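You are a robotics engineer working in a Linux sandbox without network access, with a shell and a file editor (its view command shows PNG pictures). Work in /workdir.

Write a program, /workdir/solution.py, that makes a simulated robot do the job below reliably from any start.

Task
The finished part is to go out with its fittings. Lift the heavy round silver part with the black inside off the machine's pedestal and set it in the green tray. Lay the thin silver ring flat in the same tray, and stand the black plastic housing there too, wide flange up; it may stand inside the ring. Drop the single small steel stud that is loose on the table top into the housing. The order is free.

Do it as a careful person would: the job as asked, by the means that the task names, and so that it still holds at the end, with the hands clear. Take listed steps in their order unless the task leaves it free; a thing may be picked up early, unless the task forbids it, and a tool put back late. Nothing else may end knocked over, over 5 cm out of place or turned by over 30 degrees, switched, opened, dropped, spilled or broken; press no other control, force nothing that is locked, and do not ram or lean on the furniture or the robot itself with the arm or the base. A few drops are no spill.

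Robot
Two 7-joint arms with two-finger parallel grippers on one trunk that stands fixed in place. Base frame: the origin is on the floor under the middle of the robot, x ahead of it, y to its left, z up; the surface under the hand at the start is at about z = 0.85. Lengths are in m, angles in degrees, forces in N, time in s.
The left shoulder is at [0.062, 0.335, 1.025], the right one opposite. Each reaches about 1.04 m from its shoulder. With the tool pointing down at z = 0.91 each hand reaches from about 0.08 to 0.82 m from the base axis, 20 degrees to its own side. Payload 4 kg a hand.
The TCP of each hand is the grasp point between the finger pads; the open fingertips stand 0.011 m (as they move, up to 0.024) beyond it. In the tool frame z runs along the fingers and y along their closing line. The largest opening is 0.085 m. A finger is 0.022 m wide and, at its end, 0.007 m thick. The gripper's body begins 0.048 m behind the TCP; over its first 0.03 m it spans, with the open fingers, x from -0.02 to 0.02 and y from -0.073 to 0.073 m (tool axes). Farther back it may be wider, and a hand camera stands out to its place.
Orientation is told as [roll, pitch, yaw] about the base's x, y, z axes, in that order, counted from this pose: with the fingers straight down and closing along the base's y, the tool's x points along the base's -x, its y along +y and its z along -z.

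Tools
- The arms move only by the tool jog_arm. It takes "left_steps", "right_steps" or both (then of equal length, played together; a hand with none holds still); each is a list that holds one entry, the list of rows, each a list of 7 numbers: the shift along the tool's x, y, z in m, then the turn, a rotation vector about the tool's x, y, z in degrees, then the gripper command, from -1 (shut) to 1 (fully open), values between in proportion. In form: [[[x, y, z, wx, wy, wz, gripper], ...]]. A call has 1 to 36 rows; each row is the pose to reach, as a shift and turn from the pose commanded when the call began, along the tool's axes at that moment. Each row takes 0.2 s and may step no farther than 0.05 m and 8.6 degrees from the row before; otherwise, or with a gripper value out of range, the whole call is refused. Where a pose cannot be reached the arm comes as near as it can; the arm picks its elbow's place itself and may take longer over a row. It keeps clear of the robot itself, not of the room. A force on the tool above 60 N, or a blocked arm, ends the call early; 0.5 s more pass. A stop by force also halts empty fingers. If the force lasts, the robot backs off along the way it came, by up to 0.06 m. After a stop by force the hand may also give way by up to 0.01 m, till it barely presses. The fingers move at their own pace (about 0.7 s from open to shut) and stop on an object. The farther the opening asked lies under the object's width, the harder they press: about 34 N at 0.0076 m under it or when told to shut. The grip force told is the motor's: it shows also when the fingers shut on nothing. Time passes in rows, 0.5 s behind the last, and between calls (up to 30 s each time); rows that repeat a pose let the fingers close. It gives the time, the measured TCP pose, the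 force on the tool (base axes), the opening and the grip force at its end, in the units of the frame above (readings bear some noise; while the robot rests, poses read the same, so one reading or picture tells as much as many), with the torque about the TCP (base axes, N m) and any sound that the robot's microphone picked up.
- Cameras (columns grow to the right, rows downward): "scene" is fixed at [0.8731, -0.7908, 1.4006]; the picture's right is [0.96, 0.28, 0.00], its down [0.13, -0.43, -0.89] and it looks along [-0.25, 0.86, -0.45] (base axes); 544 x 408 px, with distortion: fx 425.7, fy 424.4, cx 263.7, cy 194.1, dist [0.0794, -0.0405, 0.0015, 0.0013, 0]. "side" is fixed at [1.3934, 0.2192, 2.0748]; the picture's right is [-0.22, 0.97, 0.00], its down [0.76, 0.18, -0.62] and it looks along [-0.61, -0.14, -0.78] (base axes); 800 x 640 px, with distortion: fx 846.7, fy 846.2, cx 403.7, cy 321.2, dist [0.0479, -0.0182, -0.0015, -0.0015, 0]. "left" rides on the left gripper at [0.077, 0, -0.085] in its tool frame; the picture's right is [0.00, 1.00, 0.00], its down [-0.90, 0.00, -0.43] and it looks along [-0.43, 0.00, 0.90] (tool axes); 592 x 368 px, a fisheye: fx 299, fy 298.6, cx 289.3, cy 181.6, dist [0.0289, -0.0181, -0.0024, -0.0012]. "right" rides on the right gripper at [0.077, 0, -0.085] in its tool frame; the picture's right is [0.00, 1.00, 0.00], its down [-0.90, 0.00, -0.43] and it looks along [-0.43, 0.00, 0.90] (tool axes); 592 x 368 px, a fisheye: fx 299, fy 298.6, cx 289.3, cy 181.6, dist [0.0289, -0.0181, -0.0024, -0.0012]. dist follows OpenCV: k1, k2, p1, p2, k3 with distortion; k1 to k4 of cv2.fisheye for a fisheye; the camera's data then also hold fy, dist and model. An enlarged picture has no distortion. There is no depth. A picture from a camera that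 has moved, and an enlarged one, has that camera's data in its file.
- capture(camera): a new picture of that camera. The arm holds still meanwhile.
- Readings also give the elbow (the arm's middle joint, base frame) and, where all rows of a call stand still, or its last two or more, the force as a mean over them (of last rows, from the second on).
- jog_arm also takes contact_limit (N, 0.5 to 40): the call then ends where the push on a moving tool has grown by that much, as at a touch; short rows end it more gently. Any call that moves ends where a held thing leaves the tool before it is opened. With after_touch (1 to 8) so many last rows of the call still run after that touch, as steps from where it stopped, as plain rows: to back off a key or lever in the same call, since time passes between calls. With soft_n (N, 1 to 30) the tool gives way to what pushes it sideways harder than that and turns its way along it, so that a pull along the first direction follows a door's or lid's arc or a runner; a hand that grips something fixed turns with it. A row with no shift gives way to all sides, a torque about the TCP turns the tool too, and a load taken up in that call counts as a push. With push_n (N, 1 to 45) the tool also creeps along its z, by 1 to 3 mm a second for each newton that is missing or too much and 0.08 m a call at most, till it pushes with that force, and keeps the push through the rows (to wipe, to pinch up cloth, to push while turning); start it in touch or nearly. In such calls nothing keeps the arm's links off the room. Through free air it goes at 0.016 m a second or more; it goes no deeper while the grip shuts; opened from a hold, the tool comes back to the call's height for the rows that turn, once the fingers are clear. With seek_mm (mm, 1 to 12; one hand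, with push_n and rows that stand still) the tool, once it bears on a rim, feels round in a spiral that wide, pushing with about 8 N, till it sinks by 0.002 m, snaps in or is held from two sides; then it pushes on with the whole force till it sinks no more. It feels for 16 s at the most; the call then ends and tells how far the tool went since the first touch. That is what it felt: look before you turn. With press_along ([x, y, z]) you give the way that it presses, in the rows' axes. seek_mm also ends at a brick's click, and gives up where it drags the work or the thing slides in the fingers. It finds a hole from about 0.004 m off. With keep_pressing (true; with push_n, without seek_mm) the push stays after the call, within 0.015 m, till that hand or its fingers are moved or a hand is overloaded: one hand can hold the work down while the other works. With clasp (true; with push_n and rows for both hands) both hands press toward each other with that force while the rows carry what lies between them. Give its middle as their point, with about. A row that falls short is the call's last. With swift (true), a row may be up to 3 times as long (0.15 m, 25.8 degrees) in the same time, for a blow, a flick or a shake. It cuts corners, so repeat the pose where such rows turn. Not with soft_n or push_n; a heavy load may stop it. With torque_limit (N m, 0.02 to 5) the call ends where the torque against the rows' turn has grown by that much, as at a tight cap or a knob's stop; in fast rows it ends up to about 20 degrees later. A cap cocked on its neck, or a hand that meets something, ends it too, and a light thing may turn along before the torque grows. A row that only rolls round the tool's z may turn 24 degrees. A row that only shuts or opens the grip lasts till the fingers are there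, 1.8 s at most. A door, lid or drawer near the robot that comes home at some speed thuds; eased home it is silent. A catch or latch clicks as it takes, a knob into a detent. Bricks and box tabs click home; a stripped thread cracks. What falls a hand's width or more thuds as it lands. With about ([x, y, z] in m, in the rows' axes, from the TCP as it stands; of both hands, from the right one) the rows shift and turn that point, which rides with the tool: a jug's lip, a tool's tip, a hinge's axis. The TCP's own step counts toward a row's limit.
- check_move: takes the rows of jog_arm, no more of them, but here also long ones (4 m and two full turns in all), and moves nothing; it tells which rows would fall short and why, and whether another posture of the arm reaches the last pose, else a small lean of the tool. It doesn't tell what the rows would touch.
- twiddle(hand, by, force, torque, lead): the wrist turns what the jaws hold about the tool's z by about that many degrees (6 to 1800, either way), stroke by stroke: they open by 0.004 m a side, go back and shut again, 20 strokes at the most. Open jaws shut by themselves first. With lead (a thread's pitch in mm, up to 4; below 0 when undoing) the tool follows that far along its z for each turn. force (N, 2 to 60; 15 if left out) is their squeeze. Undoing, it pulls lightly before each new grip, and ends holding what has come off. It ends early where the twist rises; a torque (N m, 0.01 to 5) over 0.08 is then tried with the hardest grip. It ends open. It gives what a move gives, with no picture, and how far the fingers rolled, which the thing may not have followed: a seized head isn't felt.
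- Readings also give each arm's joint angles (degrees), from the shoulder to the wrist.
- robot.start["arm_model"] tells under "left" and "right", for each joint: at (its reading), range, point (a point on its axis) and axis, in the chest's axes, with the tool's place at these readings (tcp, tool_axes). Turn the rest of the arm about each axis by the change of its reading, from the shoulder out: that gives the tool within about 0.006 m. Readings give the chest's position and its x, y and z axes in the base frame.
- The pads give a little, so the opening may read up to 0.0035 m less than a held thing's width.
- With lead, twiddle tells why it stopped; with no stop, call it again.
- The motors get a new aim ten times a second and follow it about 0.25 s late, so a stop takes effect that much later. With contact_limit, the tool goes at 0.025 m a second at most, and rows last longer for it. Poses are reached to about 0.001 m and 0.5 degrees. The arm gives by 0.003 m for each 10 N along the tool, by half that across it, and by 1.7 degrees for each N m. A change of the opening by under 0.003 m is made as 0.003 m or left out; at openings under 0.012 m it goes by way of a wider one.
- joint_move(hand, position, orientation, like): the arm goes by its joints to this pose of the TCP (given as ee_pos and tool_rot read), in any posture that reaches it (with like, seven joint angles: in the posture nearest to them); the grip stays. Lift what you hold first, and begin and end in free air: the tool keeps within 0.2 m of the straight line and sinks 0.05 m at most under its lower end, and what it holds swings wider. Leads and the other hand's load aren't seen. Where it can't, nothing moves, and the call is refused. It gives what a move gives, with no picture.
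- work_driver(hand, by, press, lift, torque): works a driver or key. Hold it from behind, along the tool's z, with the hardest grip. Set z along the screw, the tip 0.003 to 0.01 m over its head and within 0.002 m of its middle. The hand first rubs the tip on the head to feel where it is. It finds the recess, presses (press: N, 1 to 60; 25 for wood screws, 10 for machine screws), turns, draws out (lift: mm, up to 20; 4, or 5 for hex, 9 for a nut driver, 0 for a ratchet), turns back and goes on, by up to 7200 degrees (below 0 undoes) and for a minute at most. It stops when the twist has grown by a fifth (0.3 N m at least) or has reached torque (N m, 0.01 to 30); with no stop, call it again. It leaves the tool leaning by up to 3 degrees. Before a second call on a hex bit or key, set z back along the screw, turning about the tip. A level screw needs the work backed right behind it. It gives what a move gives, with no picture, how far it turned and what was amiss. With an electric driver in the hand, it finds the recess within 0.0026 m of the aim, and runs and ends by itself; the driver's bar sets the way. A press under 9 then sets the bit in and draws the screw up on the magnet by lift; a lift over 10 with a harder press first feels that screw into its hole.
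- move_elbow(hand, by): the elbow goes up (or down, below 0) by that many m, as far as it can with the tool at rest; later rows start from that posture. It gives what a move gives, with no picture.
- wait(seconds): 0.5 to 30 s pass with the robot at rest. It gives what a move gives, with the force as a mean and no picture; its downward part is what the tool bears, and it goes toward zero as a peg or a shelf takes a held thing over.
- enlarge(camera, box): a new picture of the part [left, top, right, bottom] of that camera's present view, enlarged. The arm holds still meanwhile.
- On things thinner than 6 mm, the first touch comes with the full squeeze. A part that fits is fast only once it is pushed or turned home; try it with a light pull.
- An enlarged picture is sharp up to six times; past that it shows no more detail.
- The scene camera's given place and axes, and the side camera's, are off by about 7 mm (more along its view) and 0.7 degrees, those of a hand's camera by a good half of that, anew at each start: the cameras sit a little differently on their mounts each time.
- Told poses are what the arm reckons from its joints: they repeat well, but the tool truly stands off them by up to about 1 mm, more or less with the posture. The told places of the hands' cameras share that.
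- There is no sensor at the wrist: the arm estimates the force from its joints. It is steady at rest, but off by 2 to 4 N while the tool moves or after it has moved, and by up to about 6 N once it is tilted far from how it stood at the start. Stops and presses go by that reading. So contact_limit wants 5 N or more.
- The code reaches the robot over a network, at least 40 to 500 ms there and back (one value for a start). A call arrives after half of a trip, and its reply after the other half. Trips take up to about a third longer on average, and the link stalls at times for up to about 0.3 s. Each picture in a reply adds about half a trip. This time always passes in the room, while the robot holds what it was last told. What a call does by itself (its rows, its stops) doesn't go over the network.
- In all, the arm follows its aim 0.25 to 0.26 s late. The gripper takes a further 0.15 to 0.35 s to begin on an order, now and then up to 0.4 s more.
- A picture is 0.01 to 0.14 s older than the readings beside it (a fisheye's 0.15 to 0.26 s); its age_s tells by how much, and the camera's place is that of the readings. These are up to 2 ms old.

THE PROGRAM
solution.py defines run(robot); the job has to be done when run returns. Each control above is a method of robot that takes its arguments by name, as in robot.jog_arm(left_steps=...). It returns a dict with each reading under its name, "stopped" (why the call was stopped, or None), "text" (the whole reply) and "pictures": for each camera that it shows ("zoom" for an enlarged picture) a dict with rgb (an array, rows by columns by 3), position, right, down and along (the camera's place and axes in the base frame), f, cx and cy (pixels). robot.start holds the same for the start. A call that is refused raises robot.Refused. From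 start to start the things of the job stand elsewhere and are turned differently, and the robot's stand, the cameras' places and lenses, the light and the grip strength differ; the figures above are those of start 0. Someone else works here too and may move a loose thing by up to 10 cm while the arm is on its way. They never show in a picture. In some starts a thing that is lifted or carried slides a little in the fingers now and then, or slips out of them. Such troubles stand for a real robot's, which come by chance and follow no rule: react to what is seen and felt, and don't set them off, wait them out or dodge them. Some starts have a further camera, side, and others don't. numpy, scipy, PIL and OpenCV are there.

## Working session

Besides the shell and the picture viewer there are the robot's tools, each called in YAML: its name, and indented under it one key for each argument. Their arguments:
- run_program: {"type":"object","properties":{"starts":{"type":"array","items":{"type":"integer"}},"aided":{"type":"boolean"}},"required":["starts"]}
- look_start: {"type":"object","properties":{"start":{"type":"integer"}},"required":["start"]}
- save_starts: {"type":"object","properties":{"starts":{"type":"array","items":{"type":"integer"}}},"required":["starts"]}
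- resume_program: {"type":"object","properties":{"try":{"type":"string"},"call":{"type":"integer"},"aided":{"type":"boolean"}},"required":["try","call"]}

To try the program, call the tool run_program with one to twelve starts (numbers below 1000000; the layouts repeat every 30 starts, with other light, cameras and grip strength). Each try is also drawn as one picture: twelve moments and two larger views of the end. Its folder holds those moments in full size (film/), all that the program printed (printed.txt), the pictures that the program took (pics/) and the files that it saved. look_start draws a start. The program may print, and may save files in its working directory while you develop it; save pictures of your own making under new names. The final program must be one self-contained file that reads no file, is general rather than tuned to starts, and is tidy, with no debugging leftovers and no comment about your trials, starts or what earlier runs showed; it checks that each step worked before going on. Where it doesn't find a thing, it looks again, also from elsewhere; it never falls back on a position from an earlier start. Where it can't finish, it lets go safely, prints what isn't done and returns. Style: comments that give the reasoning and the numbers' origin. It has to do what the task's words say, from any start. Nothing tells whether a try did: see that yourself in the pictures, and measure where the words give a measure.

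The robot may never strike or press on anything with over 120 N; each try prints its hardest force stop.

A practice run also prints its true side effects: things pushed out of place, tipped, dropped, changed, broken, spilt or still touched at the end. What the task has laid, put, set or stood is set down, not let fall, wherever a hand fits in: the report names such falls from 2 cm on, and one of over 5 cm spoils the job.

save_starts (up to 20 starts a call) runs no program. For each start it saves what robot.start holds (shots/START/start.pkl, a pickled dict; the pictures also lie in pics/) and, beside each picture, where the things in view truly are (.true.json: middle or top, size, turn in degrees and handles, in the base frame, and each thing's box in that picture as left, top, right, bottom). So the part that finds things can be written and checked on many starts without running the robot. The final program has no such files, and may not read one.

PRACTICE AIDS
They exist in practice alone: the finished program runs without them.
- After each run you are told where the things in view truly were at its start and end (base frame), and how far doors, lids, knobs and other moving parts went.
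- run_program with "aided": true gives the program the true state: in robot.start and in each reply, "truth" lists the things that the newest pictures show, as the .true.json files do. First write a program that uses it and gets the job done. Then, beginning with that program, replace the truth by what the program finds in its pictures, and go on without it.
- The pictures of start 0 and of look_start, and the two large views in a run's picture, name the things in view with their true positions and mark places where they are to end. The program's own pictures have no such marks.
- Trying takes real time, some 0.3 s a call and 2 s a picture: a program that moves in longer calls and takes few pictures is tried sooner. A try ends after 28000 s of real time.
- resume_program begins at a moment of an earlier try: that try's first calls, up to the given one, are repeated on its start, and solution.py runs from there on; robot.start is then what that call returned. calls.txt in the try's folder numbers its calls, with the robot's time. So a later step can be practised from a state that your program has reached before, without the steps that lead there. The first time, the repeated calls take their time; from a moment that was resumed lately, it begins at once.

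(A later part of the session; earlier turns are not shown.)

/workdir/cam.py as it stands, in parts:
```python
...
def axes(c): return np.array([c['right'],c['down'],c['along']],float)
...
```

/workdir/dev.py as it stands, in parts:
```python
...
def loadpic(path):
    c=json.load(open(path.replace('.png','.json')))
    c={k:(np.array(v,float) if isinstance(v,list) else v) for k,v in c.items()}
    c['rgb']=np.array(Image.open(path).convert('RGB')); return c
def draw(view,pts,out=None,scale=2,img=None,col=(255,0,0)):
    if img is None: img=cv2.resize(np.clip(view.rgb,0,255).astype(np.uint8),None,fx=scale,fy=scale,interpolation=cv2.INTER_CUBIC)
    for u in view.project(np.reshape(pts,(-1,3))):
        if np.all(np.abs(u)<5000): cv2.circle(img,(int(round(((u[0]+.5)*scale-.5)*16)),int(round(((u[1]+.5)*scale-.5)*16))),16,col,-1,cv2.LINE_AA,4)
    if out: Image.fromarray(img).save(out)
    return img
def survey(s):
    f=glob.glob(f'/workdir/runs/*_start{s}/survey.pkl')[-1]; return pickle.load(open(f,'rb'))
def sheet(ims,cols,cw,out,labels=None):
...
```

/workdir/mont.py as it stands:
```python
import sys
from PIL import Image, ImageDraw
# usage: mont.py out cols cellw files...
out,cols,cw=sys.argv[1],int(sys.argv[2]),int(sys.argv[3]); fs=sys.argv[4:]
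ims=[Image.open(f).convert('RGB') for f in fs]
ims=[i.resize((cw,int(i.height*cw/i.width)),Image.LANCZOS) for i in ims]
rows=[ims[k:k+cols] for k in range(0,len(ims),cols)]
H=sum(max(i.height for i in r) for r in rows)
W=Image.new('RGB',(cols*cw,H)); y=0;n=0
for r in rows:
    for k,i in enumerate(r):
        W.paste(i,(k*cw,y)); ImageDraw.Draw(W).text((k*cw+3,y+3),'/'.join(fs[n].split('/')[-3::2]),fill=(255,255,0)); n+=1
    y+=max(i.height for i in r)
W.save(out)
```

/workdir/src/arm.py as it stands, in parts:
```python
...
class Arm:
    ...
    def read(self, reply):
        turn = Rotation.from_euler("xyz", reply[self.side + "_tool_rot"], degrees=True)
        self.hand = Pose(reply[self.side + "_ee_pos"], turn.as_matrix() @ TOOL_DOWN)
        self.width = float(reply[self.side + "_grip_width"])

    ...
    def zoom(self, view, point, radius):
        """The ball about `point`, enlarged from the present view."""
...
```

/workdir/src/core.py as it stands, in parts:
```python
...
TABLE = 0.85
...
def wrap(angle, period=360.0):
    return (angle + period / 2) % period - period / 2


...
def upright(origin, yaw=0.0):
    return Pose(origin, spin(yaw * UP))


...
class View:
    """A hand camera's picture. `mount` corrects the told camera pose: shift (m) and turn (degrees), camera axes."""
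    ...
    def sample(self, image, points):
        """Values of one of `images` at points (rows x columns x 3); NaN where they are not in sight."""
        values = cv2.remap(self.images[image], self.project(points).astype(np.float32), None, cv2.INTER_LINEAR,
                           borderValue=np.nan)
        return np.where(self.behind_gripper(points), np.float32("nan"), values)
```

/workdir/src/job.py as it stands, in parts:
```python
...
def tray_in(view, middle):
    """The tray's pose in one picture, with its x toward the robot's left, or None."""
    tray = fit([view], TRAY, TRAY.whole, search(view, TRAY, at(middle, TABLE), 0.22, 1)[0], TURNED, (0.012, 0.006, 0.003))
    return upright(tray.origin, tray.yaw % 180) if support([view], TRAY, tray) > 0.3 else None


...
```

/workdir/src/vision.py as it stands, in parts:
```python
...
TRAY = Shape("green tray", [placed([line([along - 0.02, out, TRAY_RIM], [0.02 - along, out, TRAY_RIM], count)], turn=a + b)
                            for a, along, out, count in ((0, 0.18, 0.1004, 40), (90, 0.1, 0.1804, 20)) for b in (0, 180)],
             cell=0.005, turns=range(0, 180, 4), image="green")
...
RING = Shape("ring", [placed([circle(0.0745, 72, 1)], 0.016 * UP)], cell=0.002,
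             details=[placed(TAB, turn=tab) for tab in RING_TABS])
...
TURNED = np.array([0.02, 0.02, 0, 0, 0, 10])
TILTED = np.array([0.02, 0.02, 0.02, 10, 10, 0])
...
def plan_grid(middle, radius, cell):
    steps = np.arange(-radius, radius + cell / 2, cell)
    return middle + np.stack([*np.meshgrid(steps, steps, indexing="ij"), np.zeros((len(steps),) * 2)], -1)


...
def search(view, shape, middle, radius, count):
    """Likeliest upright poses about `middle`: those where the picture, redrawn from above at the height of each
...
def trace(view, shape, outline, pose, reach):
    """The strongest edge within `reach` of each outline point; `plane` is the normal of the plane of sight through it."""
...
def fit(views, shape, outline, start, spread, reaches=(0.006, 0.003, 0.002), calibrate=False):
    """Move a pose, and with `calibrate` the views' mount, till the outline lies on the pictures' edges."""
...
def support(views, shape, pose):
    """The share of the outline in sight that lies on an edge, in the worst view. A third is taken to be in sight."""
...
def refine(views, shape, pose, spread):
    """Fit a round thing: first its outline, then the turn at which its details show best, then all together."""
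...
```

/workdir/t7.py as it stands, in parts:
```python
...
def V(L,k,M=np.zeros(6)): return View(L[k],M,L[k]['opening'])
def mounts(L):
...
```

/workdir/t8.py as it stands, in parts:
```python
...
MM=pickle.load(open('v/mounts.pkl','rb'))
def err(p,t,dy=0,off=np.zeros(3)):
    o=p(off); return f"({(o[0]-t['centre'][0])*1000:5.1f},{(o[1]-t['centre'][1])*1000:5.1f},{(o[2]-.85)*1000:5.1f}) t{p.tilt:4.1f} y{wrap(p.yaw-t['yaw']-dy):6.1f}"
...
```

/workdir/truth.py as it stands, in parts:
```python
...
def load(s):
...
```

resume_program:
  try: "019_start4"
  call: 50

```text
start 4: the program ran to its end; ended at 99 s after 19 calls; force stops 0; side effects: none; picture: runs/024_start4/film.png
truly, at the start (base frame, m): round part middle [0.93, -0.135, 0.992], turned -90.0 degrees; outfeed tray top [0.408, 0.0, 0.854], turned -90.0 degrees; bezel ring middle [0.647, -0.072, 0.865], turned -7.0 degrees; plastic housing middle [0.345, 0.314, 0.9], turned -172.0 degrees; spare stud middle [0.3, -0.283, 0.86], turned 157.0 degrees; outfeed tray middle [0.408, 0.0, 0.862], turned -90.0 degrees
truly, at the end (base frame, m): round part middle [0.93, -0.135, 0.992], turned -90.0 degrees; outfeed tray top [0.408, 0.0, 0.854], turned -90.0 degrees; bezel ring middle [0.638, -0.073, 0.865], turned -10.0 degrees; plastic housing middle [0.345, 0.314, 0.9], turned -172.0 degrees; spare stud middle [0.3, -0.283, 0.86], turned 157.0 degrees; outfeed tray middle [0.408, 0.0, 0.862], turned -90.0 degrees; first chain link middle [0.774, -0.065, 0.933], turned to 1.5 degrees (shut -4.0, open 46.0); eighth chain link middle [0.774, -0.095, 0.861], turned to 0.0 degrees (shut -4.0, open 46.0); seventh chain link middle [0.774, -0.065, 0.861], turned to -0.0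 degrees (shut -4.0, open 46.0); second chain link middle [0.774, -0.035, 0.933], turned to -1.7 degrees (shut -4.0, open 46.0); ninth chain link middle [0.774, -0.125, 0.861], turned to 0.0 degrees (shut -4.0, open 46.0); sixth chain link middle [0.774, -0.035, 0.861], turned to 44.5 degrees (shut -4.0, open 46.0); third chain link middle [0.774, -0.009, 0.923], turned to 44.4 degrees (shut -4.0, open 46.0); tenth chain link middle [0.774, -0.155, 0.861], turned to 0.0 degrees (shut -4.0, open 46.0); fifth chain link middle [0.774, -0.009, 0.872], turned to 45.6 degrees (shut -4.0, open 46.0); fourth chain link middle [0.774, 0.001, 0.897], turned to 45.6 degrees (shut -4.0, open 46.0)
truly, parts that move: eighth chain link turns from -4 (shut) to 46 (open) degrees: 0 at the start, 0 to 0 on the way, 0 at the end; seventh chain link turns from -4 (shut) to 46 (open) degrees: -0 at the start, -0 to -0 on the way, -0 at the end; ninth chain link turns from -4 (shut) to 46 (open) degrees: 0 at the start, 0 to 0 on the way, 0 at the end; sixth chain link turns from -4 (shut) to 46 (open) degrees: 44.5 at the start, 44.5 to 44.5 on the way, 44.5 at the end; tenth chain link turns from -4 (shut) to 46 (open) degrees: 0 at the start, 0 to 0 on the way, 0 at the end; first chain link turns from -4 (shut) to 46 (open) degrees: 1.5 at the start, 1.5 to 1.5 on the way, 1.5 at the end; second chain link turns from -4 (shut) to 46 (open) degrees: -1.7 at the start, -1.7 to -1.7 on the way, -1.7 at the end; fifth chain link turns from -4 (shut) to 46 (open) degrees: 45.6 at the start, 45.6 to 45.6 on the way, 45.6 at the end
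start [0.5721, -0.0941, 0.8767] [-11.6, 0.0, -73.7] 0.008 [-0.9, 1.0, -0.6] [0.22, 0.3, 0.06]
up [0.569, -0.0893, 0.8786] [-11.7, -0.2, -74.1] 0.008 [0.0, -4.1, -5.4] [0.33, 0.42, -0.2]
z0 True [0.5685, -0.0893, 0.8829] [-12.0, -0.4, -74.0] 0.008 [0.4, -3.5, -6.7] [0.19, 0.67, -0.13]
z1 True [0.568, -0.0893, 0.888] [-11.9, -0.3, -74.1] 0.0084 [0.4, -2.6, -6.5] [0.06, 0.51, -0.23]
z2 True [0.568, -0.0891, 0.8931] [-11.9, -0.3, -74.0] 0.0084 [0.6, -1.1, -6.7] [-0.03, 0.56, -0.11]
z3 True [0.5685, -0.0885, 0.8977] [-11.9, -0.3, -73.8] 0.0087 [1.0, 0.9, -7.3] [-0.21, 0.7, -0.04]
z4 True [0.5681, -0.0885, 0.9028] [-11.9, -0.3, -73.8] 0.0087 [0.2, 0.1, -6.2] [-0.16, 0.59, -0.01]
z5 False [0.5688, -0.0887, 0.91] [-11.2, -0.2, -74.0] 0.0 [1.2, -1.0, -0.7] [0.19, 0.23, -0.04]
```

```bash
cd /workdir && python3 mont.py v/m.png 2 700 $(ls runs/024_start4/pics/*zoom.png | head -3)
```

```text
(no output)
```

View /workdir/v/m.png

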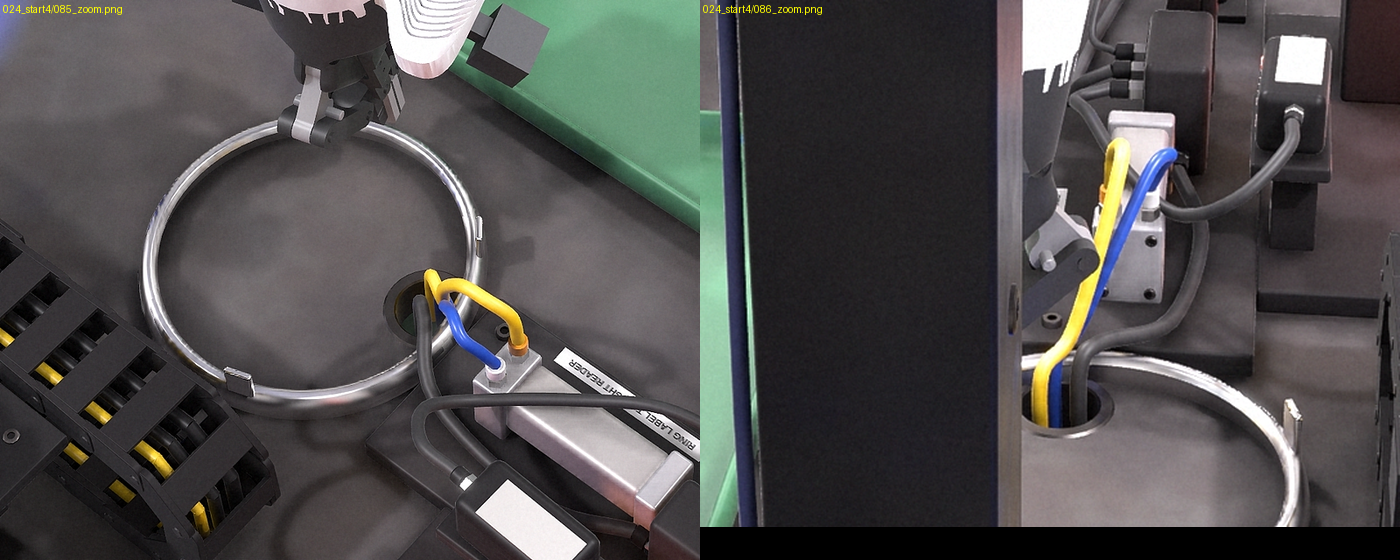

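```bash
cd /workdir && cat t8.py; cat t7.py | head -40; cat > t12.py <<'EOF'
from dev import *
exec(open('src/core.py').read()); exec(open('src/vision.py').read()); exec(open('src/arm.py').read())
def note(*a): pass
exec(open('src/job.py').read())
np.set_printoptions(precision=4,suppress=True,linewidth=200)
P='runs/019_start4/pics/'
for names in (['005_left','008_left','012_left'],['017_left','021_left','025_left'],['032_right','035_right','039_right']):
    views=[View(loadpic(P+n+'.png'),np.zeros(6),0.085) for n in names]
    tray=tray_in(views[0],[0.36,0]); print(tray.origin,tray.yaw,[v.position for v in views])
    for k in range(2):
        tray=fit(views,TRAY,TRAY.whole,tray,TURNED,(0.016,0.008,0.004,0.002,0.002),calibrate=True)
        print('  ',tray.origin,tray.yaw,views[0].mount,[support([v],TRAY,tray) for v in views])
    if names[0]=='005_left':
        sheet([draw(v,tray(TRAY.whole[:,:3]),scale=1) for v in views],3,592,'v/m.png')
EOF
python3 t12.py
```

```text
exec(open('t7.py').read().split("if __name__")[0])
MM=pickle.load(open('v/mounts.pkl','rb'))
def err(p,t,dy=0,off=np.zeros(3)):
    o=p(off); return f"({(o[0]-t['centre'][0])*1000:5.1f},{(o[1]-t['centre'][1])*1000:5.1f},{(o[2]-.85)*1000:5.1f}) t{p.tilt:4.1f} y{wrap(p.yaw-t['yaw']-dy):6.1f}"
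if __name__=='__main__':
 for name,shape,side,ks,mid,dy,off in (('bezel ring',RING,'r',('ring0','ring1_z'),[0.6,-0.18,TABLE],0,np.zeros(3)),('plastic housing',HOUSING,'l',('h0','h1_z','h2_z'),[0.4,0.32,TABLE],44,TUBE)):
  for s in range(30,42):
    L,T=survey(s); t=time.time(); vs=[V(L,k,MM[s][side]) for k in ks]
    c=[refine(vs[:1],shape,p,SHIFTED) for p in search(vs[0],shape,np.array(mid),0.25,3)]; sup=[support(vs[:1],shape,p) for p in c]; p=c[int(np.argmax(sup))]
    o=f"{s} {np.round(sup,2)} {err(p,T[name],dy,off)}"
    for sp in (SHIFTED,TILTED):
        q=refine(vs[1:],shape,p,sp); o+=f" | {err(q,T[name],dy,off)} {support(vs[1:],shape,q):.2f}"
    print(o,round(time.time()-t,1))
 for s in range(30,42):
    L,T=survey(s); t=time.time(); S=np.array(T['spare stud']['centre']); o=f'{s}'
    for k in ('stud0','stud1','r0'):
        g=plan_grid(np.array([0.45,-0.35,0.865]),0.28,0.001); sc=light_spots(V(L,k,MM[s]['r']),g)
        o+=' | '+' '.join(f"{sc[p]:.2f}"+('*' if apart(g[p],S)<0.012 else f"({g[p][0]:.2f},{g[p][1]:.2f})") for p in peaks(sc,3))
    vs=[V(L,k,MM[s]['r']) for k in ('stud2_z','stud3_z')]; best=[]
    for z in np.arange(0.844,0.885,0.002):
        g=plan_grid(at(S,z),0.035,0.001); sc=np.sqrt(np.prod([np.maximum(light_spots(v,g),0) for v in vs],0)); p=peaks(sc,1)[0]; best.append((sc[p],g[p]))
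    b=max(best,key=lambda b:b[0]); print(o,'||',round(float(b[0]),2),((b[1]-at(S,.85))*1000).round(0),round(time.time()-t,1))
exec(open('src/core.py').read()); exec(open('src/vision.py').read()); from dev import *
import time,sys
np.set_printoptions(suppress=True,linewidth=200,precision=4)
def V(L,k,M=np.zeros(6)): return View(L[k],M,L[k]['opening'])
def mounts(L):
    out={}
    for side in 'rl':
        vs=[V(L,side+str(i)) for i in range(3)]
        p=search(vs[0],TRAY,np.array([0.38,0,TABLE]),0.22,1)[0]
        p=fit(vs[:1],TRAY,TRAY.outline,p,TURNED,(0.012,0.006))
        p=fit(vs,TRAY,TRAY.outline,p,TURNED,(0.016,0.008,0.004,0.002,0.002),True)
        out[side]=vs[0].mount,p,support(vs,TRAY,p)
    return out
if __name__=='__main__':
  print(CAMERA_AXES.T)
  MM={}
  for s in range(30,42):
    L,T=survey(s); t=time.time(); m=mounts(L); MM[s]={k:v[0] for k,v in m.items()}
    for k,(M,p,sup) in m.items(): print(s,k,M*[1000,1000,1000,1,1,1],((p.origin-T['outfeed tray']['centre'])*1000)[:2].round(1),round(p.yaw,2),round(sup,2),round(time.time()-t,1))
  pickle.dump(MM,open('v/mounts.pkl','wb'))
[ 0.4054 -0.0027  0.85  ] 89.61746435384887 [array([0.283 , 0.0003, 1.2289]), array([ 0.4048, -0.1802,  1.057 ]), array([ 0.5021, -0.0031,  1.2297])]
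   [ 0.4082 -0.0002  0.85  ] 89.52355052898012 [ 0.0048  0.0007 -0.0084  0.0852  0.8016 -0.0724] [np.float64(1.0), np.float64(0.45), np.float64(1.0)]
   [ 0.4082 -0.0002  0.85  ] 89.52310349405121 [ 0.0048  0.0007 -0.0084  0.0864  0.8016 -0.0725] [np.float64(1.0), np.float64(0.45), np.float64(1.0)]
[0.4049 0.0088 0.85  ] 89.69022315357468 [array([0.283 , 0.1203, 1.2294]), array([ 0.4041, -0.1738,  1.0553]), array([0.5019, 0.0089, 1.2291])]
   [ 0.4085 -0.0002  0.85  ] 90.09990876028374 [ 0.001  -0.0004 -0.0088  0.2201  0.2223  0.3489] [np.float64(1.0), np.float64(1.0), np.float64(1.0)]
   [ 0.4085 -0.0002  0.85  ] 90.09379537398065 [ 0.0011 -0.0004 -0.0088  0.2225  0.228   0.3431] [np.float64(0.9859154929577465), np.float64(1.0), np.float64(1.0)]
[0.4055 0.0009 0.85  ] 89.29944800082772 [array([ 0.2831, -0.001 ,  1.2293]), array([ 0.4047, -0.0429,  1.0495]), array([ 0.5018, -0.0003,  1.2291])]
   [ 0.4071 -0.0008  0.85  ] 90.57605376650955 [ 0.0015 -0.0002  0.006   0.315  -0.0481  1.0783] [np.float64(1.0), np.float64(1.0), np.float64(1.0)]
   [ 0.4071 -0.0008  0.85  ] 90.57243209039945 [ 0.0015 -0.0002  0.006   0.3144 -0.0493  1.0723] [np.float64(1.0), np.float64(1.0), np.float64(1.0)]
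```

View /workdir/v/m.png

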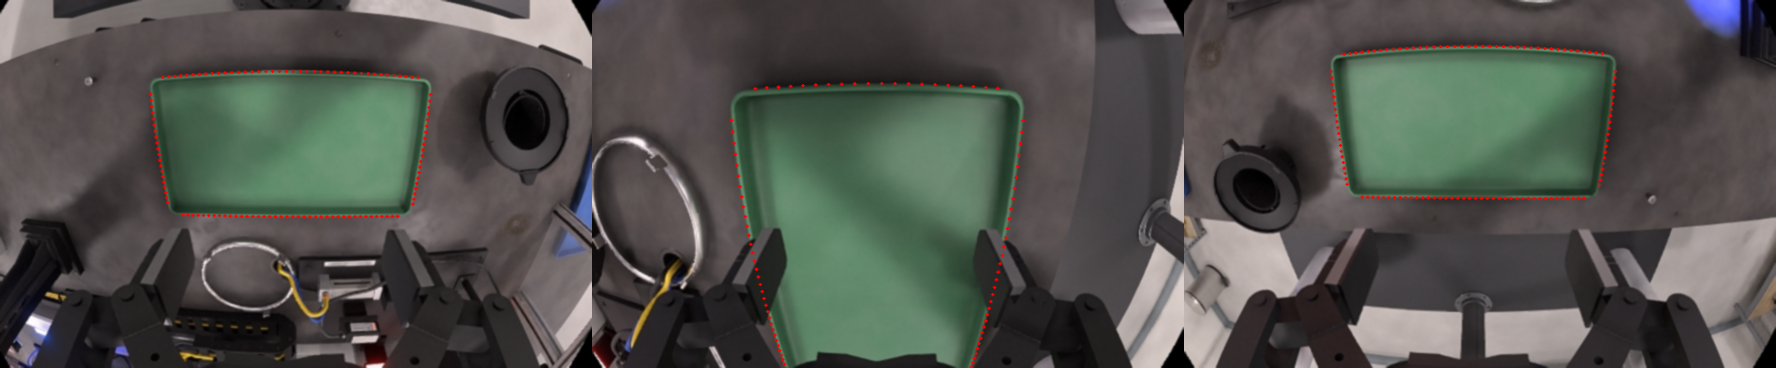

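```bash
cd /workdir && cat > t13.py <<'EOF'
exec(open('t7.py').read().split("if __name__")[0])
L,T=survey(34)
print(T['outfeed tray'])
for k in ('r0','r1','r2','l0','l1','l2'):
    v=V(L,k); print(k,v.position,v.axes[2],v.axes[1])
P='runs/019_start4/pics/'
for n in ['005_left','008_left','012_left','017_left','021_left','025_left']:
    p=loadpic(P+n+'.png'); v=View(p,np.zeros(6),0.085); print(n,v.position,v.axes[2],v.axes[1],p.get('age_s'))
vs=[View(loadpic(P+n+'.png'),np.zeros(6),0.085) for n in ['005_left','008_left','012_left','017_left','021_left','025_left']]
tray=fit(vs,TRAY,TRAY.whole,upright([0.408,0,0.85],90),TURNED,(0.016,0.008,0.004,0.002,0.002),calibrate=True)
print(tray.origin,tray.yaw,vs[0].mount,[round(support([v],TRAY,tray),2) for v in vs])
for v in vs:
    e=trace(v,TRAY,TRAY.whole,tray,0.003)
    o=np.where(e.in_sight,e.offset*1000,np.nan)
    print([np.round(o[a:b][np.isfinite(o[a:b])][::6],1).tolist() for a,b in ((0,40),(40,80),(80,100),(100,120))])
EOF
python3 t13.py
```

```text
{'name': 'outfeed tray', 'centre': [0.408, 0.0, 0.862], 'size': [0.36, 0.2, 0.024], 'yaw': -90.0, 'tilt': 0, 'foot_top_z': [0.85, 0.874]}
r0 [ 0.3173 -0.0005  1.2488] [ 0.3024 -0.0006 -0.9531] [ 0.9532 -0.0023  0.3025]
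r1 [ 0.4084 -0.0842  1.0401] [-0.0005 -0.3512 -0.9363] [-0.0012 -0.9363  0.3512]
r2 [0.4225 0.0296 1.2144] [-0.1788 -0.0023 -0.9839] [-0.9839 -0.0014  0.1788]
l0 [0.349  0.0302 1.2295] [ 0.3017 -0.0025 -0.9534] [0.9534 0.002  0.3017]
l1 [0.4085 0.0638 1.1276] [-0.0023  0.3493 -0.937 ] [0.0002 0.937  0.3493]
l2 [ 0.4229 -0.0297  1.2139] [-0.1821 -0.0027 -0.9832] [-0.9832 -0.0027  0.1821]
005_left [0.283  0.0003 1.2289] [ 0.43   -0.0004 -0.9029] [ 0.9029 -0.0009  0.43  ] 0.202
008_left [ 0.4048 -0.1802  1.057 ] [ 0.0003  0.3303 -0.9439] [0.0009 0.9439 0.3303] 0.216
012_left [ 0.5021 -0.0031  1.2297] [-0.4275  0.0024 -0.9041] [-0.9041  0.0016  0.4275] 0.216
017_left [0.283  0.1203 1.2294] [ 0.4326 -0.0009 -0.9016] [0.9016 0.004  0.4326] 0.205
021_left [ 0.4041 -0.1738  1.0553] [ 0.0026  0.358  -0.9337] [0.0034 0.9337 0.358 ] 0.232
025_left [0.5019 0.0089 1.2291] [-0.429  -0.0004 -0.9033] [-0.9033  0.0051  0.429 ] 0.223
[ 0.4083 -0.0001  0.85  ] 89.92344706733161 [ 0.0023 -0.0004 -0.0087  0.239   0.4157  0.22  ] [np.float64(1.0), np.float64(0.45), np.float64(1.0), np.float64(0.99), np.float64(1.0), np.float64(1.0)]
[[], [0.1, 0.1, 0.3, 0.1, -0.0, 0.1], [0.1, -0.0, -0.0, -0.4], [-0.2, -0.2, -0.3, -0.2]]
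[[0.2, 0.2], [0.3, 0.1], [], []]
[[0.1, 0.1, -0.0, 0.1, -0.1, -0.5, -0.6], [-0.2, -0.0, -0.1, -0.1, 0.1, 0.2, 0.5], [-0.2, -0.3, 0.3, 0.1], [0.1, 0.1, -0.1, -0.3]]
[[], [-0.4, 0.1, 0.2, 0.1, -0.2, 0.2], [-0.0, -0.6, -0.4, -0.6], [-0.1, -0.2, 0.0, 0.2]]
[[0.1, 0.1], [-0.1, -0.1], [0.1, -0.0, 0.2, -0.1], []]
[[0.2, -0.1, 0.2, 0.3, 0.5, -0.2, 0.2], [-0.0, 0.1, 0.0, -0.1, 0.1, -0.0, 0.1], [-0.4, 0.1, 0.0, 0.0], [0.2, 0.1, 0.1, -0.3]]
```

```bash
cd /workdir && cat > t14.py <<'EOF'
exec(open('t8.py').read().split("if __name__")[0])
P='runs/019_start4/pics/'
M=np.array([0.0004,-0.001,0.0055,0.42,-0.01,0.52]); M2=np.array([0.0015,-0.0002,0.006,0.315,-0.0481,1.0783])
for slack in (0.001,0.002):
  RING.slack=slack
  print('slack',slack)
  for a,b,c in (('047','052',(0.647,-0.072)),('076','080',(0.588,-0.069)),('110','114',(0.588,-0.069)),('122','127',(0.588,-0.069))):
    o=''
    for m in (M,M2):
      vs=[View(loadpic(P+n+'_zoom.png'),m,0.085) for n in (a,b)]
      p=refine(vs,RING,refine(vs,RING,upright([*c,0.85]),TILTED),TILTED)
      o+=f" {p.origin} t{p.tilt:.1f} y{p.yaw:.0f} {[round(float(support([v],RING,p)),2) for v in vs]} |"
    print(o)
  for s in range(30,42):
    L,T=survey(s); v=V(L,'ring0',MM[s]['r'])
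    c=[refine([v],RING,p,TILTED) for p in search(v,RING,np.array([0.6,-0.18,TABLE]),0.25,3)]
    print(s,np.round([support([v],RING,p) for p in c],2),err(c[0],T['bezel ring']),end=' ; ')
    if s%2: print()
EOF
python3 t14.py
```

```text
Traceback (most recent call last):
  File "/workdir/t14.py", line 1, in <module>
    exec(open('t8.py').read().split("if __name__")[0])
    ~~~~^^^^^^^^^^^^^^^^^^^^^^^^^^^^^^^^^^^^^^^^^^^^^^
  File "<string>", line 1
    exec(open('t7.py').read().split("
                                    ^
SyntaxError: unterminated string literal (detected at line 1)
```

```bash
cd /workdir && cat > off.py <<'EOF'
exec(open('src/core.py').read()); exec(open('src/vision.py').read()); from dev import *
import time,sys
np.set_printoptions(suppress=True,linewidth=200,precision=4)
def V(L,k,M=np.zeros(6)): return View(L[k],M,L[k]['opening'])
MM=pickle.load(open('v/mounts.pkl','rb'))
def err(p,t,dy=0,off=np.zeros(3)):
    o=p(off); return f"({(o[0]-t['centre'][0])*1000:5.1f},{(o[1]-t['centre'][1])*1000:5.1f},{(o[2]-.85)*1000:5.1f}) t{p.tilt:4.1f} y{wrap(p.yaw-t['yaw']-dy):6.1f}"
EOF
sed -i '1s/.*/exec(open("off.py").read())/' t14.py; python3 t14.py
```

```text
slack 0.001
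 [ 0.6447 -0.0728  0.8516] t2.6 y-7 [0.49, 0.93] | [ 0.6443 -0.0736  0.8513] t1.7 y-6 [0.58, 0.79] |
 [ 0.5869 -0.0692  0.8497] t1.3 y14 [0.58, 0.94] | [ 0.5868 -0.07    0.8497] t1.3 y15 [0.52, 0.96] |
 [ 0.5867 -0.069   0.8497] t1.2 y14 [0.61, 0.9] | [ 0.5865 -0.0699  0.8498] t1.1 y15 [0.44, 0.91] |
 [ 0.5869 -0.0691  0.8496] t1.0 y14 [0.57, 0.91] | [ 0.5867 -0.0699  0.8496] t0.8 y15 [0.47, 0.89] |
30 [0.82 0.21 0.26] ( -4.6,  0.7,  3.3) t 2.5 y   0.1 ; 31 [0.8  0.31 0.32] ( -3.4, -1.7,  5.8) t 3.1 y  -0.4 ; 
32 [0.82 0.22 0.25] ( -2.7,  0.2,  4.7) t 1.5 y  -0.6 ; 33 [0.8  0.19 0.25] ( -2.8, -0.2,  3.7) t 1.7 y   1.7 ; 
34 [0.75 0.23 0.25] ( -3.0, -3.0,  2.2) t 2.4 y  -0.9 ; 35 [0.81 0.15 0.38] ( -2.7,  2.1,  3.1) t 2.4 y   0.4 ; 
36 [0.71 0.15 0.24] ( -3.7, -3.1,  3.7) t 1.8 y  -0.4 ; 37 [0.77 0.2  0.32] ( -0.9, -1.1, -0.6) t 1.3 y 157.3 ; 
38 [0.81 0.22 0.19] ( -3.1, -0.3,  4.1) t 2.5 y  -0.1 ; 39 [0.86 0.21 0.2 ] ( -3.5,  2.0,  3.6) t 1.0 y   0.8 ; 
40 [0.79 0.22 0.21] ( -3.5, -1.9,  2.5) t 1.5 y  -2.1 ; 41 [0.85 0.26 0.13] ( -2.0,  0.4,  2.0) t 2.3 y   1.6 ; 
slack 0.002
 [ 0.6447 -0.0727  0.8515] t2.5 y-7 [0.81, 0.97] | [ 0.6444 -0.0733  0.8519] t2.0 y-6 [0.78, 0.97] |
 [ 0.5868 -0.0691  0.8498] t1.3 y14 [0.86, 0.99] | [ 0.5868 -0.0697  0.8499] t1.0 y14 [0.89, 0.99] |
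 [ 0.5867 -0.0689  0.8498] t1.3 y14 [0.92, 0.99] | [ 0.5866 -0.0696  0.8499] t0.6 y15 [0.89, 0.99] |
 [ 0.5869 -0.069   0.8497] t1.1 y14 [0.94, 0.99] | [ 0.5868 -0.0696  0.8499] t0.5 y15 [0.89, 0.99] |
30 [0.96 0.33 0.42] ( -4.7,  0.7,  3.7) t 2.7 y  -0.1 ; 31 [0.93 0.42 0.5 ] ( -3.4, -1.7,  5.9) t 3.1 y  -0.4 ; 
32 [0.93 0.29 0.44] ( -2.6,  0.1,  4.6) t 1.6 y  -0.6 ; 33 [0.9  0.34 0.38] ( -2.8, -0.2,  4.6) t 2.4 y   1.0 ; 
34 [0.86 0.35 0.41] ( -2.9, -3.0,  2.1) t 2.4 y  -0.9 ; 35 [0.93 0.42 0.52] ( -2.7,  2.1,  3.1) t 2.2 y   0.4 ; 
36 [0.85 0.29 0.43] ( -3.8, -3.4,  4.4) t 2.2 y  -0.3 ; 37 [0.93 0.29 0.42] ( -0.7, -0.9, -1.9) t 1.5 y 157.7 ; 
38 [0.94 0.43 0.34] ( -3.1, -0.4,  4.0) t 2.6 y  -0.3 ; 39 [0.95 0.41 0.27] ( -3.5,  2.1,  3.6) t 1.0 y   0.9 ; 
40 [0.88 0.35 0.35] ( -3.5, -1.9,  2.2) t 1.4 y  -1.9 ; 41 [0.9  0.46 0.26] ( -2.1,  0.5,  2.2) t 2.4 y   1.5 ; 
```

```bash
cd /workdir && cat > t15.py <<'EOF'
exec(open("off.py").read())
P='runs/019_start4/pics/'
M=np.array([0.0004,-0.001,0.0055,0.42,-0.01,0.52])
def yellow(v):
    r,g,b=np.moveaxis(v.rgb,-1,0); v.images['yellow']=(np.minimum(r,g)-b)/(np.maximum(r,g)+30)
ims=[]
def test(tag,vs,c):
    for v in vs: yellow(v)
    o=tag
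    for h in (0.0,0.01,0.02):
        g=plan_grid(np.array([*c,0.85+h]),0.1,0.001)
        y=np.nan_to_num(np.min([v.sample('yellow',g) for v in vs],0))
        r=np.linalg.norm((g-g[100,100])[...,:2],axis=-1)
        k=np.unravel_index(y.argmax(),y.shape)
        o+=f" | h{h} in {y[r<0.068].max():.2f} n{(y[r<0.068]>0.35).sum()} best {y.max():.2f} r{r[k]:.3f}"
    print(o)
for a,b,c in (('047','052',(0.647,-0.072)),('076','080',(0.588,-0.069))):
    test(a,[View(loadpic(P+n+'_zoom.png'),M,0.085) for n in (a,b)],c)
for s in range(30,42):
    L,T=survey(s); test(str(s),[V(L,k,MM[s]['r']) for k in ('ring0','ring1_z')],T['bezel ring']['centre'][:2])
# part vision
P='runs/017_start4/pics/'
print(sorted(glob.glob(P+'*zoom.png')))
EOF
python3 t15.py; cat runs/017_start4/printed.txt | cut -c1-220 | head -70
```

```text
047 | h0.0 in 0.40 n9 best 0.40 r0.063 | h0.01 in 0.52 n31 best 0.52 r0.062 | h0.02 in 0.56 n55 best 0.56 r0.063
076 | h0.0 in 0.49 n26 best 0.49 r0.058 | h0.01 in 0.58 n48 best 0.58 r0.057 | h0.02 in 0.58 n80 best 0.58 r0.057
30 | h0.0 in 0.01 n0 best 0.03 r0.085 | h0.01 in 0.01 n0 best 0.02 r0.080 | h0.02 in 0.02 n0 best 0.02 r0.087
31 | h0.0 in 0.04 n0 best 0.34 r0.104 | h0.01 in 0.04 n0 best 0.42 r0.104 | h0.02 in 0.03 n0 best 0.46 r0.104
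32 | h0.0 in 0.04 n0 best 0.05 r0.087 | h0.01 in 0.04 n0 best 0.06 r0.084 | h0.02 in 0.04 n0 best 0.09 r0.080
33 | h0.0 in -0.03 n0 best 0.40 r0.099 | h0.01 in -0.03 n0 best 0.47 r0.096 | h0.02 in -0.03 n0 best 0.47 r0.092
34 | h0.0 in 0.44 n33 best 0.47 r0.092 | h0.01 in 0.47 n57 best 0.49 r0.091 | h0.02 in 0.48 n79 best 0.50 r0.085
35 | h0.0 in 0.03 n0 best 0.03 r0.100 | h0.01 in 0.03 n0 best 0.04 r0.085 | h0.02 in 0.03 n0 best 0.03 r0.106
36 | h0.0 in 0.06 n0 best 0.37 r0.103 | h0.01 in 0.06 n0 best 0.44 r0.103 | h0.02 in 0.06 n0 best 0.49 r0.103
37 | h0.0 in 0.02 n0 best 0.46 r0.123 | h0.01 in 0.02 n0 best 0.47 r0.116 | h0.02 in 0.02 n0 best 0.47 r0.111
38 | h0.0 in -0.01 n0 best 0.29 r0.102 | h0.01 in -0.01 n0 best 0.41 r0.103 | h0.02 in -0.01 n0 best 0.47 r0.103
39 | h0.0 in 0.05 n0 best 0.07 r0.087 | h0.01 in 0.05 n0 best 0.08 r0.085 | h0.02 in 0.05 n0 best 0.06 r0.087
40 | h0.0 in 0.06 n0 best 0.07 r0.087 | h0.01 in 0.06 n0 best 0.07 r0.085 | h0.02 in 0.06 n0 best 0.06 r0.081
41 | h0.0 in 0.01 n0 best 0.01 r0.108 | h0.01 in 0.01 n0 best 0.01 r0.023 | h0.02 in 0.01 n0 best 0.01 r0.037
['runs/017_start4/pics/018_zoom.png', 'runs/017_start4/pics/022_zoom.png', 'runs/017_start4/pics/029_zoom.png', 'runs/017_start4/pics/033_zoom.png', 'runs/017_start4/pics/040_zoom.png', 'runs/017_start4/pics/044_zoom.png', 'runs/017_start4/pics/072_zoom.png', 'runs/017_start4/pics/086_zoom.png', 'runs/017_start4/pics/091_zoom.png', 'runs/017_start4/pics/096_zoom.png', 'runs/017_start4/pics/102_zoom.png', 'runs/017_start4/pics/115_zoom.png', 'runs/017_start4/pics/127_zoom.png', 'runs/017_start4/pics/139_zoom.png', 'runs/017_start4/pics/150_zoom.png', 'runs/017_start4/pics/163_zoom.png', 'runs/017_start4/pics/174_zoom.png', 'runs/017_start4/pics/186_zoom.png']
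cal 6.4 [ 0.4164 -0.0202  1.1155] [ 0. -0.  1.] [0.0, 7.8, -0.1] [ 1.1 -1.  -0.3] 0.0851 [28.3, 28.3, -18.1, 58.4, 3.0, 100.1, 135.5] [0.2368, -0.241, 1.396]  
cal 11.9 [ 0.4078 -0.153   0.9489] [-0. -0.  0.] [-0.3, 5.0, -90.0] [ 2.5 -1.3 -1. ] 0.0851 [24.9, 16.1, 2.3, 107.1, -6.5, 55.4, 71.0] [0.168, -0.2858, 1.429]  
cal 16.8 [0.3706 0.0302 1.1109] [ 0.  0. -1.] [0.1, 14.8, 179.9] [ 0.4 -0.2 -1.4] 0.0851 [63.4, 15.7, 8.7, 77.9, 10.0, 78.3, -56.6] [0.116, -0.2299, 1.43]  
stud 21.8 [ 0.2997 -0.2936  0.9845] [-0.  0. -0.] [0.0, 0.1, -90.0] [ 0.6 -0.2 -1.1] 0.0851 [36.2, -5.9, 25.5, 123.9, 2.8, 61.5, 77.8] [0.0312, -0.3592, 1.4442]  
stud 26.3 [ 0.2931 -0.2831  1.0417] [ 0. -0. -0.] [0.1, 0.1, 0.2] [ 0.8 -0.2 -1.5] 0.0851 [53.2, -12.0, 34.1, 116.1, 6.8, 74.1, 158.6] [0.0152, -0.4009, 1.4368]  
look 38.5 [ 0.8202 -0.1351  1.0789] [ 0. -0. -1.] [0.0, 46.9, 174.8] [ 0.1  1.  -2.1] 0.0851 [40.7, 43.1, 41.5, 62.3, -15.5, 37.6, -15.9] [0.2851, -0.146, 1.329]  
elbow 44.0 [ 0.8203 -0.1354  1.0792] [ 0. -0. -1.] [0.0, 46.9, 174.9] [ 0.   1.7 -2.9] 0.0692 [50.9, 70.3, 109.3, 62.9, -89.6, 69.6, 12.0] [0.3218, -0.0299, 1.161]  
look 46.2 [ 0.8702 -0.135   1.0692] [ 0.  0. -1.] [0.0, 46.9, 174.8] [-0.7 -0.1 -3.4] 0.0692 [43.1, 71.5, 107.7, 49.3, -90.4, 68.5, 4.6] [0.362, -0.0659, 1.1531]  
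above 48.7 [ 0.9233 -0.1348  1.0443] [-0. -0. -1.] [0.0, 46.9, 174.8] [-0.4 -0.5 -1.6] 0.0692 [33.3, 73.0, 105.2, 30.8, -89.1, 65.7, -6.2] [0.4049, -0.119, 1.142]  
touch 52.7 [ 0.9232 -0.1342  1.0108] [0. 0. 0.] [0.0, 46.8, 174.9] [0.5 1.6 0. ] 0.0692 [35.5, 76.0, 105.0, 36.4, -91.0, 63.4, -3.2] [0.4009, -0.1029, 1.121] 15 (right hand): the force on the tool change 
grip 54.8 [ 0.923  -0.1353  1.0123] [-0. -1.  2.] [-0.1, 46.8, 174.8] [-1.8  0.4  1.4] 0.0616 [35.4, 75.8, 104.9, 36.3, -91.0, 63.4, -3.2] [0.4011, -0.1041, 1.122]  
drag 57.6 [ 0.9041 -0.1368  1.0159] [ 1. -1. -8.] [-0.2, 46.4, 174.8] [  1.    2.3 -13.1] 0.0616 [39.1, 75.1, 103.8, 43.9, -90.8, 63.8, 1.8] [0.3851, -0.0829, 1.1269]  
     ([0.912, -0.135, 0.996], 4, -89.0)
drag 59.1 [ 0.8838 -0.1389  1.0169] [  1.  -1. -11.] [0.8, 46.2, 175.4] [  1.    0.1 -14.8] 0.0616 [42.6, 75.3, 105.0, 50.7, -91.6, 64.7, 5.8] [0.37, -0.063, 1.1259]  
     ([0.891, -0.137, 0.997], 5, -89.0)
drag 60.7 [ 0.8637 -0.1408  1.0175] [  1.  -1. -11.] [1.1, 46.1, 175.7] [  1.3   1.3 -13.9] 0.0616 [45.9, 74.8, 104.7, 57.1, -91.3, 64.6, 9.7] [0.3531, -0.046, 1.1289]  
     ([0.872, -0.14, 0.998], 5, -89.0)
drag 63.1 [ 0.8438 -0.1429  1.0288] [ 1. -1. -1.] [0.5, 46.5, 175.3] [  1.3   0.8 -16.2] 0.0612 [48.7, 74.2, 106.3, 62.7, -92.5, 65.8, 13.0] [0.3381, -0.0328, 1.1329]  
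     ([0.852, -0.141, 1.009], 5, -89.0)
drag 64.7 [ 0.8235 -0.1449  1.0406] [ 0. -1. -0.] [0.3, 46.8, 175.2] [  1.5   1.7 -15.4] 0.0612 [51.5, 72.8, 106.7, 67.5, -91.7, 66.2, 15.9] [0.3221, -0.0221, 1.143]  
     ([0.831, -0.144, 1.02], 6, -89.0)
drag 66.3 [ 0.8036 -0.1473  1.0419] [ 0. -1. -0.] [0.4, 46.8, 175.3] [  0.3   0.3 -15.6] 0.0612 [54.3, 72.1, 106.8, 72.4, -91.2, 66.1, 18.8] [0.3058, -0.011, 1.1481]  
     ([0.811, -0.146, 1.022], 6, -89.0)
drag 68.7 [ 0.7834 -0.1495  1.0425] [ 0. -1.  0.] [0.3, 46.8, 175.2] [  0.2   1.6 -15.5] 0.0612 [56.8, 72.3, 108.4, 77.3, -92.1, 67.1, 21.4] [0.292, -0.0011, 1.1469]  
     ([0.791, -0.148, 1.022], 6, -89.0)
drag 70.2 [ 0.7636 -0.1507  1.0419] [ 0. -0. -0.] [0.3, 46.8, 175.2] [  1.    1.3 -15.3] 0.0612 [59.4, 71.8, 108.7, 81.7, -91.6, 66.9, 23.9] [0.2761, 0.0092, 1.1509]  
     ([0.772, -0.15, 1.022], 6, -89.0)
drag 71.8 [ 0.7439 -0.1537  1.0422] [ 1. -1. -0.] [0.2, 46.8, 175.1] [  0.7   1.1 -15.6] 0.0612 [61.9, 71.1, 109.1, 86.0, -91.2, 66.8, 26.3] [0.2599, 0.0161, 1.1551]  
     ([0.752, -0.152, 1.022], 6, -89.0)
low 82.5 [ 0.6145 -0.2263  0.9214] [ 1. -2. -1.] [0.4, 46.8, 175.2] [ -0.7   0.  -15.1] 0.0612 [34.0, 27.0, 18.0, 122.4, -44.5, -15.6, 21.7] [0.2231, -0.2271, 1.3991]  
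down 85.2 [ 0.6156 -0.2261  0.9121] [0. 0. 0.] [-3.2, 47.3, 172.7] [ -1.2   0.6 -12.7] 0.0612 [27.0, 27.8, 10.3, 123.7, -37.3, -19.6, 14.8] [0.2381, -0.2449, 1.3958] 9 (right hand): the force on the tool changed 
([0.627, -0.223, 0.888], 6, -89.0)
look 91.6 [ 0.5511 -0.2233  1.0204] [ 0. -0. -2.] [0.0, 30.3, 179.6] [ 0.3 -0.1 -1.7] 0.0718 [75.5, 21.8, 77.5, 109.9, -31.6, 37.3, 15.4] [0.11, -0.1762, 1.4131]  
look 96.5 [ 0.5782 -0.2283  1.0335] [ 0. -0. -2.] [20.1, 0.1, -90.4] [-0.9 -0.3 -2.2] 0.0718 [47.2, 21.0, 47.0, 92.6, -17.0, 53.2, 92.7] [0.171, -0.2209, 1.4159]  
look 101.2 [ 0.571 -0.223  1.031] [ 0.  0. -1.] [-0.1, -25.3, -0.3] [ 0.7  1.7 -2. ] 0.0718 [37.6, 14.9, 27.8, 99.2, -2.2, 42.8, 168.9] [0.152, -0.2669, 1.431]  
touch 109.7 [ 0.6282 -0.2235  0.8969] [0. 0. 0.] [0.0, -0.6, -18.1] [-0.4 -1.8 -0.2] 0.0718 [21.9, 43.9, 22.0, 71.2, -16.1, 67.4, 162.4] [0.3339, -0.2261, 1.326] 10 (right hand): the force on the tool change 
grip 112.6 [ 0.6275 -0.2262  0.8998] [-1. -3.  1.] [0.0, -0.5, -18.3] [-1.6 -3.   0.4] 0.0627 [21.7, 43.7, 22.0, 71.0, -16.0, 67.8, 162.4] [0.3339, -0.227, 1.3269]  
lift 114.2 [ 0.6282 -0.2238  0.9331] [ 0. -0. -1.] [-0.1, -0.4, -18.3] [  0.3  -1.  -15.6] 0.0627 [21.5, 42.0, 21.8, 67.6, -14.8, 72.7, 161.1] [0.3259, -0.2309, 1.3359]  
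([0.628, -0.221, 0.921], 6, -89.0)
([0.627, -0.221, 0.922], 6, -89.0)
([0.628, -0.221, 0.888], 6, -89.0)
touch 132.5 [ 0.6284 -0.2209  0.8965] [0. 0. 0.] [0.4, 0.0, -18.2] [ 0.1 -1.3  0.6] 0.0779 [21.5, 44.2, 21.5, 70.5, -16.4, 68.0, 162.3] [0.337, -0.227, 1.3252] 11 (right hand): the force on the tool change 
grip 135.9 [ 0.6274 -0.2229  0.8981] [-1. -2. -0.] [0.0, 0.2, -18.4] [-0.1 -1.6 -1. ] 0.0627 [21.4, 44.2, 21.5, 70.2, -16.0, 68.6, 162.0] [0.3371, -0.2278, 1.3249]  
lift 138.3 [ 0.6284 -0.2215  0.9329] [ 0. -1. -1.] [-0.1, 0.3, -18.4] [  1.3  -0.2 -13.3] 0.0627 [21.1, 42.5, 21.2, 66.5, -14.8, 73.9, 160.8] [0.3291, -0.2321, 1.3328]  
([0.629, -0.219, 0.923], 6, -89.0)
([0.628, -0.219, 0.921], 5, -89.0)
([0.63, -0.219, 0.888], 6, -89.0)
touch 154.9 [ 0.63   -0.2199  0.8966] [0. 0. 0.] [0.0, 0.1, -11.7] [ 1.9 -1.6 -0.4] 0.0749 [20.6, 44.5, 19.6, 69.5, -14.6, 68.5, 167.4] [0.3388, -0.2307, 1.324] 11 (right hand): the force on the tool change 
grip 157.8 [ 0.6294 -0.2208  0.8989] [-1. -1.  0.] [-0.4, 0.1, -12.2] [ 2.4 -2.9  0.8] 0.0623 [20.8, 44.4, 19.7, 69.4, -14.3, 68.9, 166.8] [0.338, -0.23, 1.3242]  
lift 160.2 [ 0.6296 -0.2191  0.9327] [-0.  1. -1.] [-0.4, 0.3, -12.2] [  2.   -0.7 -13.2] 0.0619 [20.5, 42.7, 19.4, 65.8, -13.2, 74.0, 165.6] [0.3311, -0.235, 1.332]  
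([0.63, -0.217, 0.921], 4, -90.0)
([0.631, -0.217, 0.92], 4, -90.0)
([0.631, -0.217, 0.888], 6, -90.0)
touch 177.8 [ 0.6312 -0.2172  0.8978] [0. 0. 0.] [-0.3, 0.2, -19.2] [ 1.1 -1.1  0.3] 0.0684 [20.8, 44.8, 19.5, 68.7, -14.4, 69.2, 159.4] [0.34, -0.2301, 1.3219] 11 (right hand): the force on the tool change 
grip 180.5 [ 0.6304 -0.2186  0.8996] [-1. -1. -0.] [-0.4, 0.2, -19.3] [ 2.  -2.6 -0.9] 0.0627 [20.8, 44.5, 19.5, 68.7, -14.2, 69.4, 159.3] [0.3392, -0.2301, 1.3231]  
lift 182.8 [ 0.63   -0.2167  0.9336] [-1.  1. -1.] [-0.5, 0.4, -19.4] [  1.1  -2.4 -15.9] 0.0627 [20.5, 42.9, 19.2, 65.3, -13.2, 74.4, 158.1] [0.332, -0.234, 1.3322]  
([0.631, -0.215, 0.922], 6, -90.0)
([0.631, -0.215, 0.922], 6, -90.0)
([0.632, -0.214, 0.888], 6, -90.0)
```

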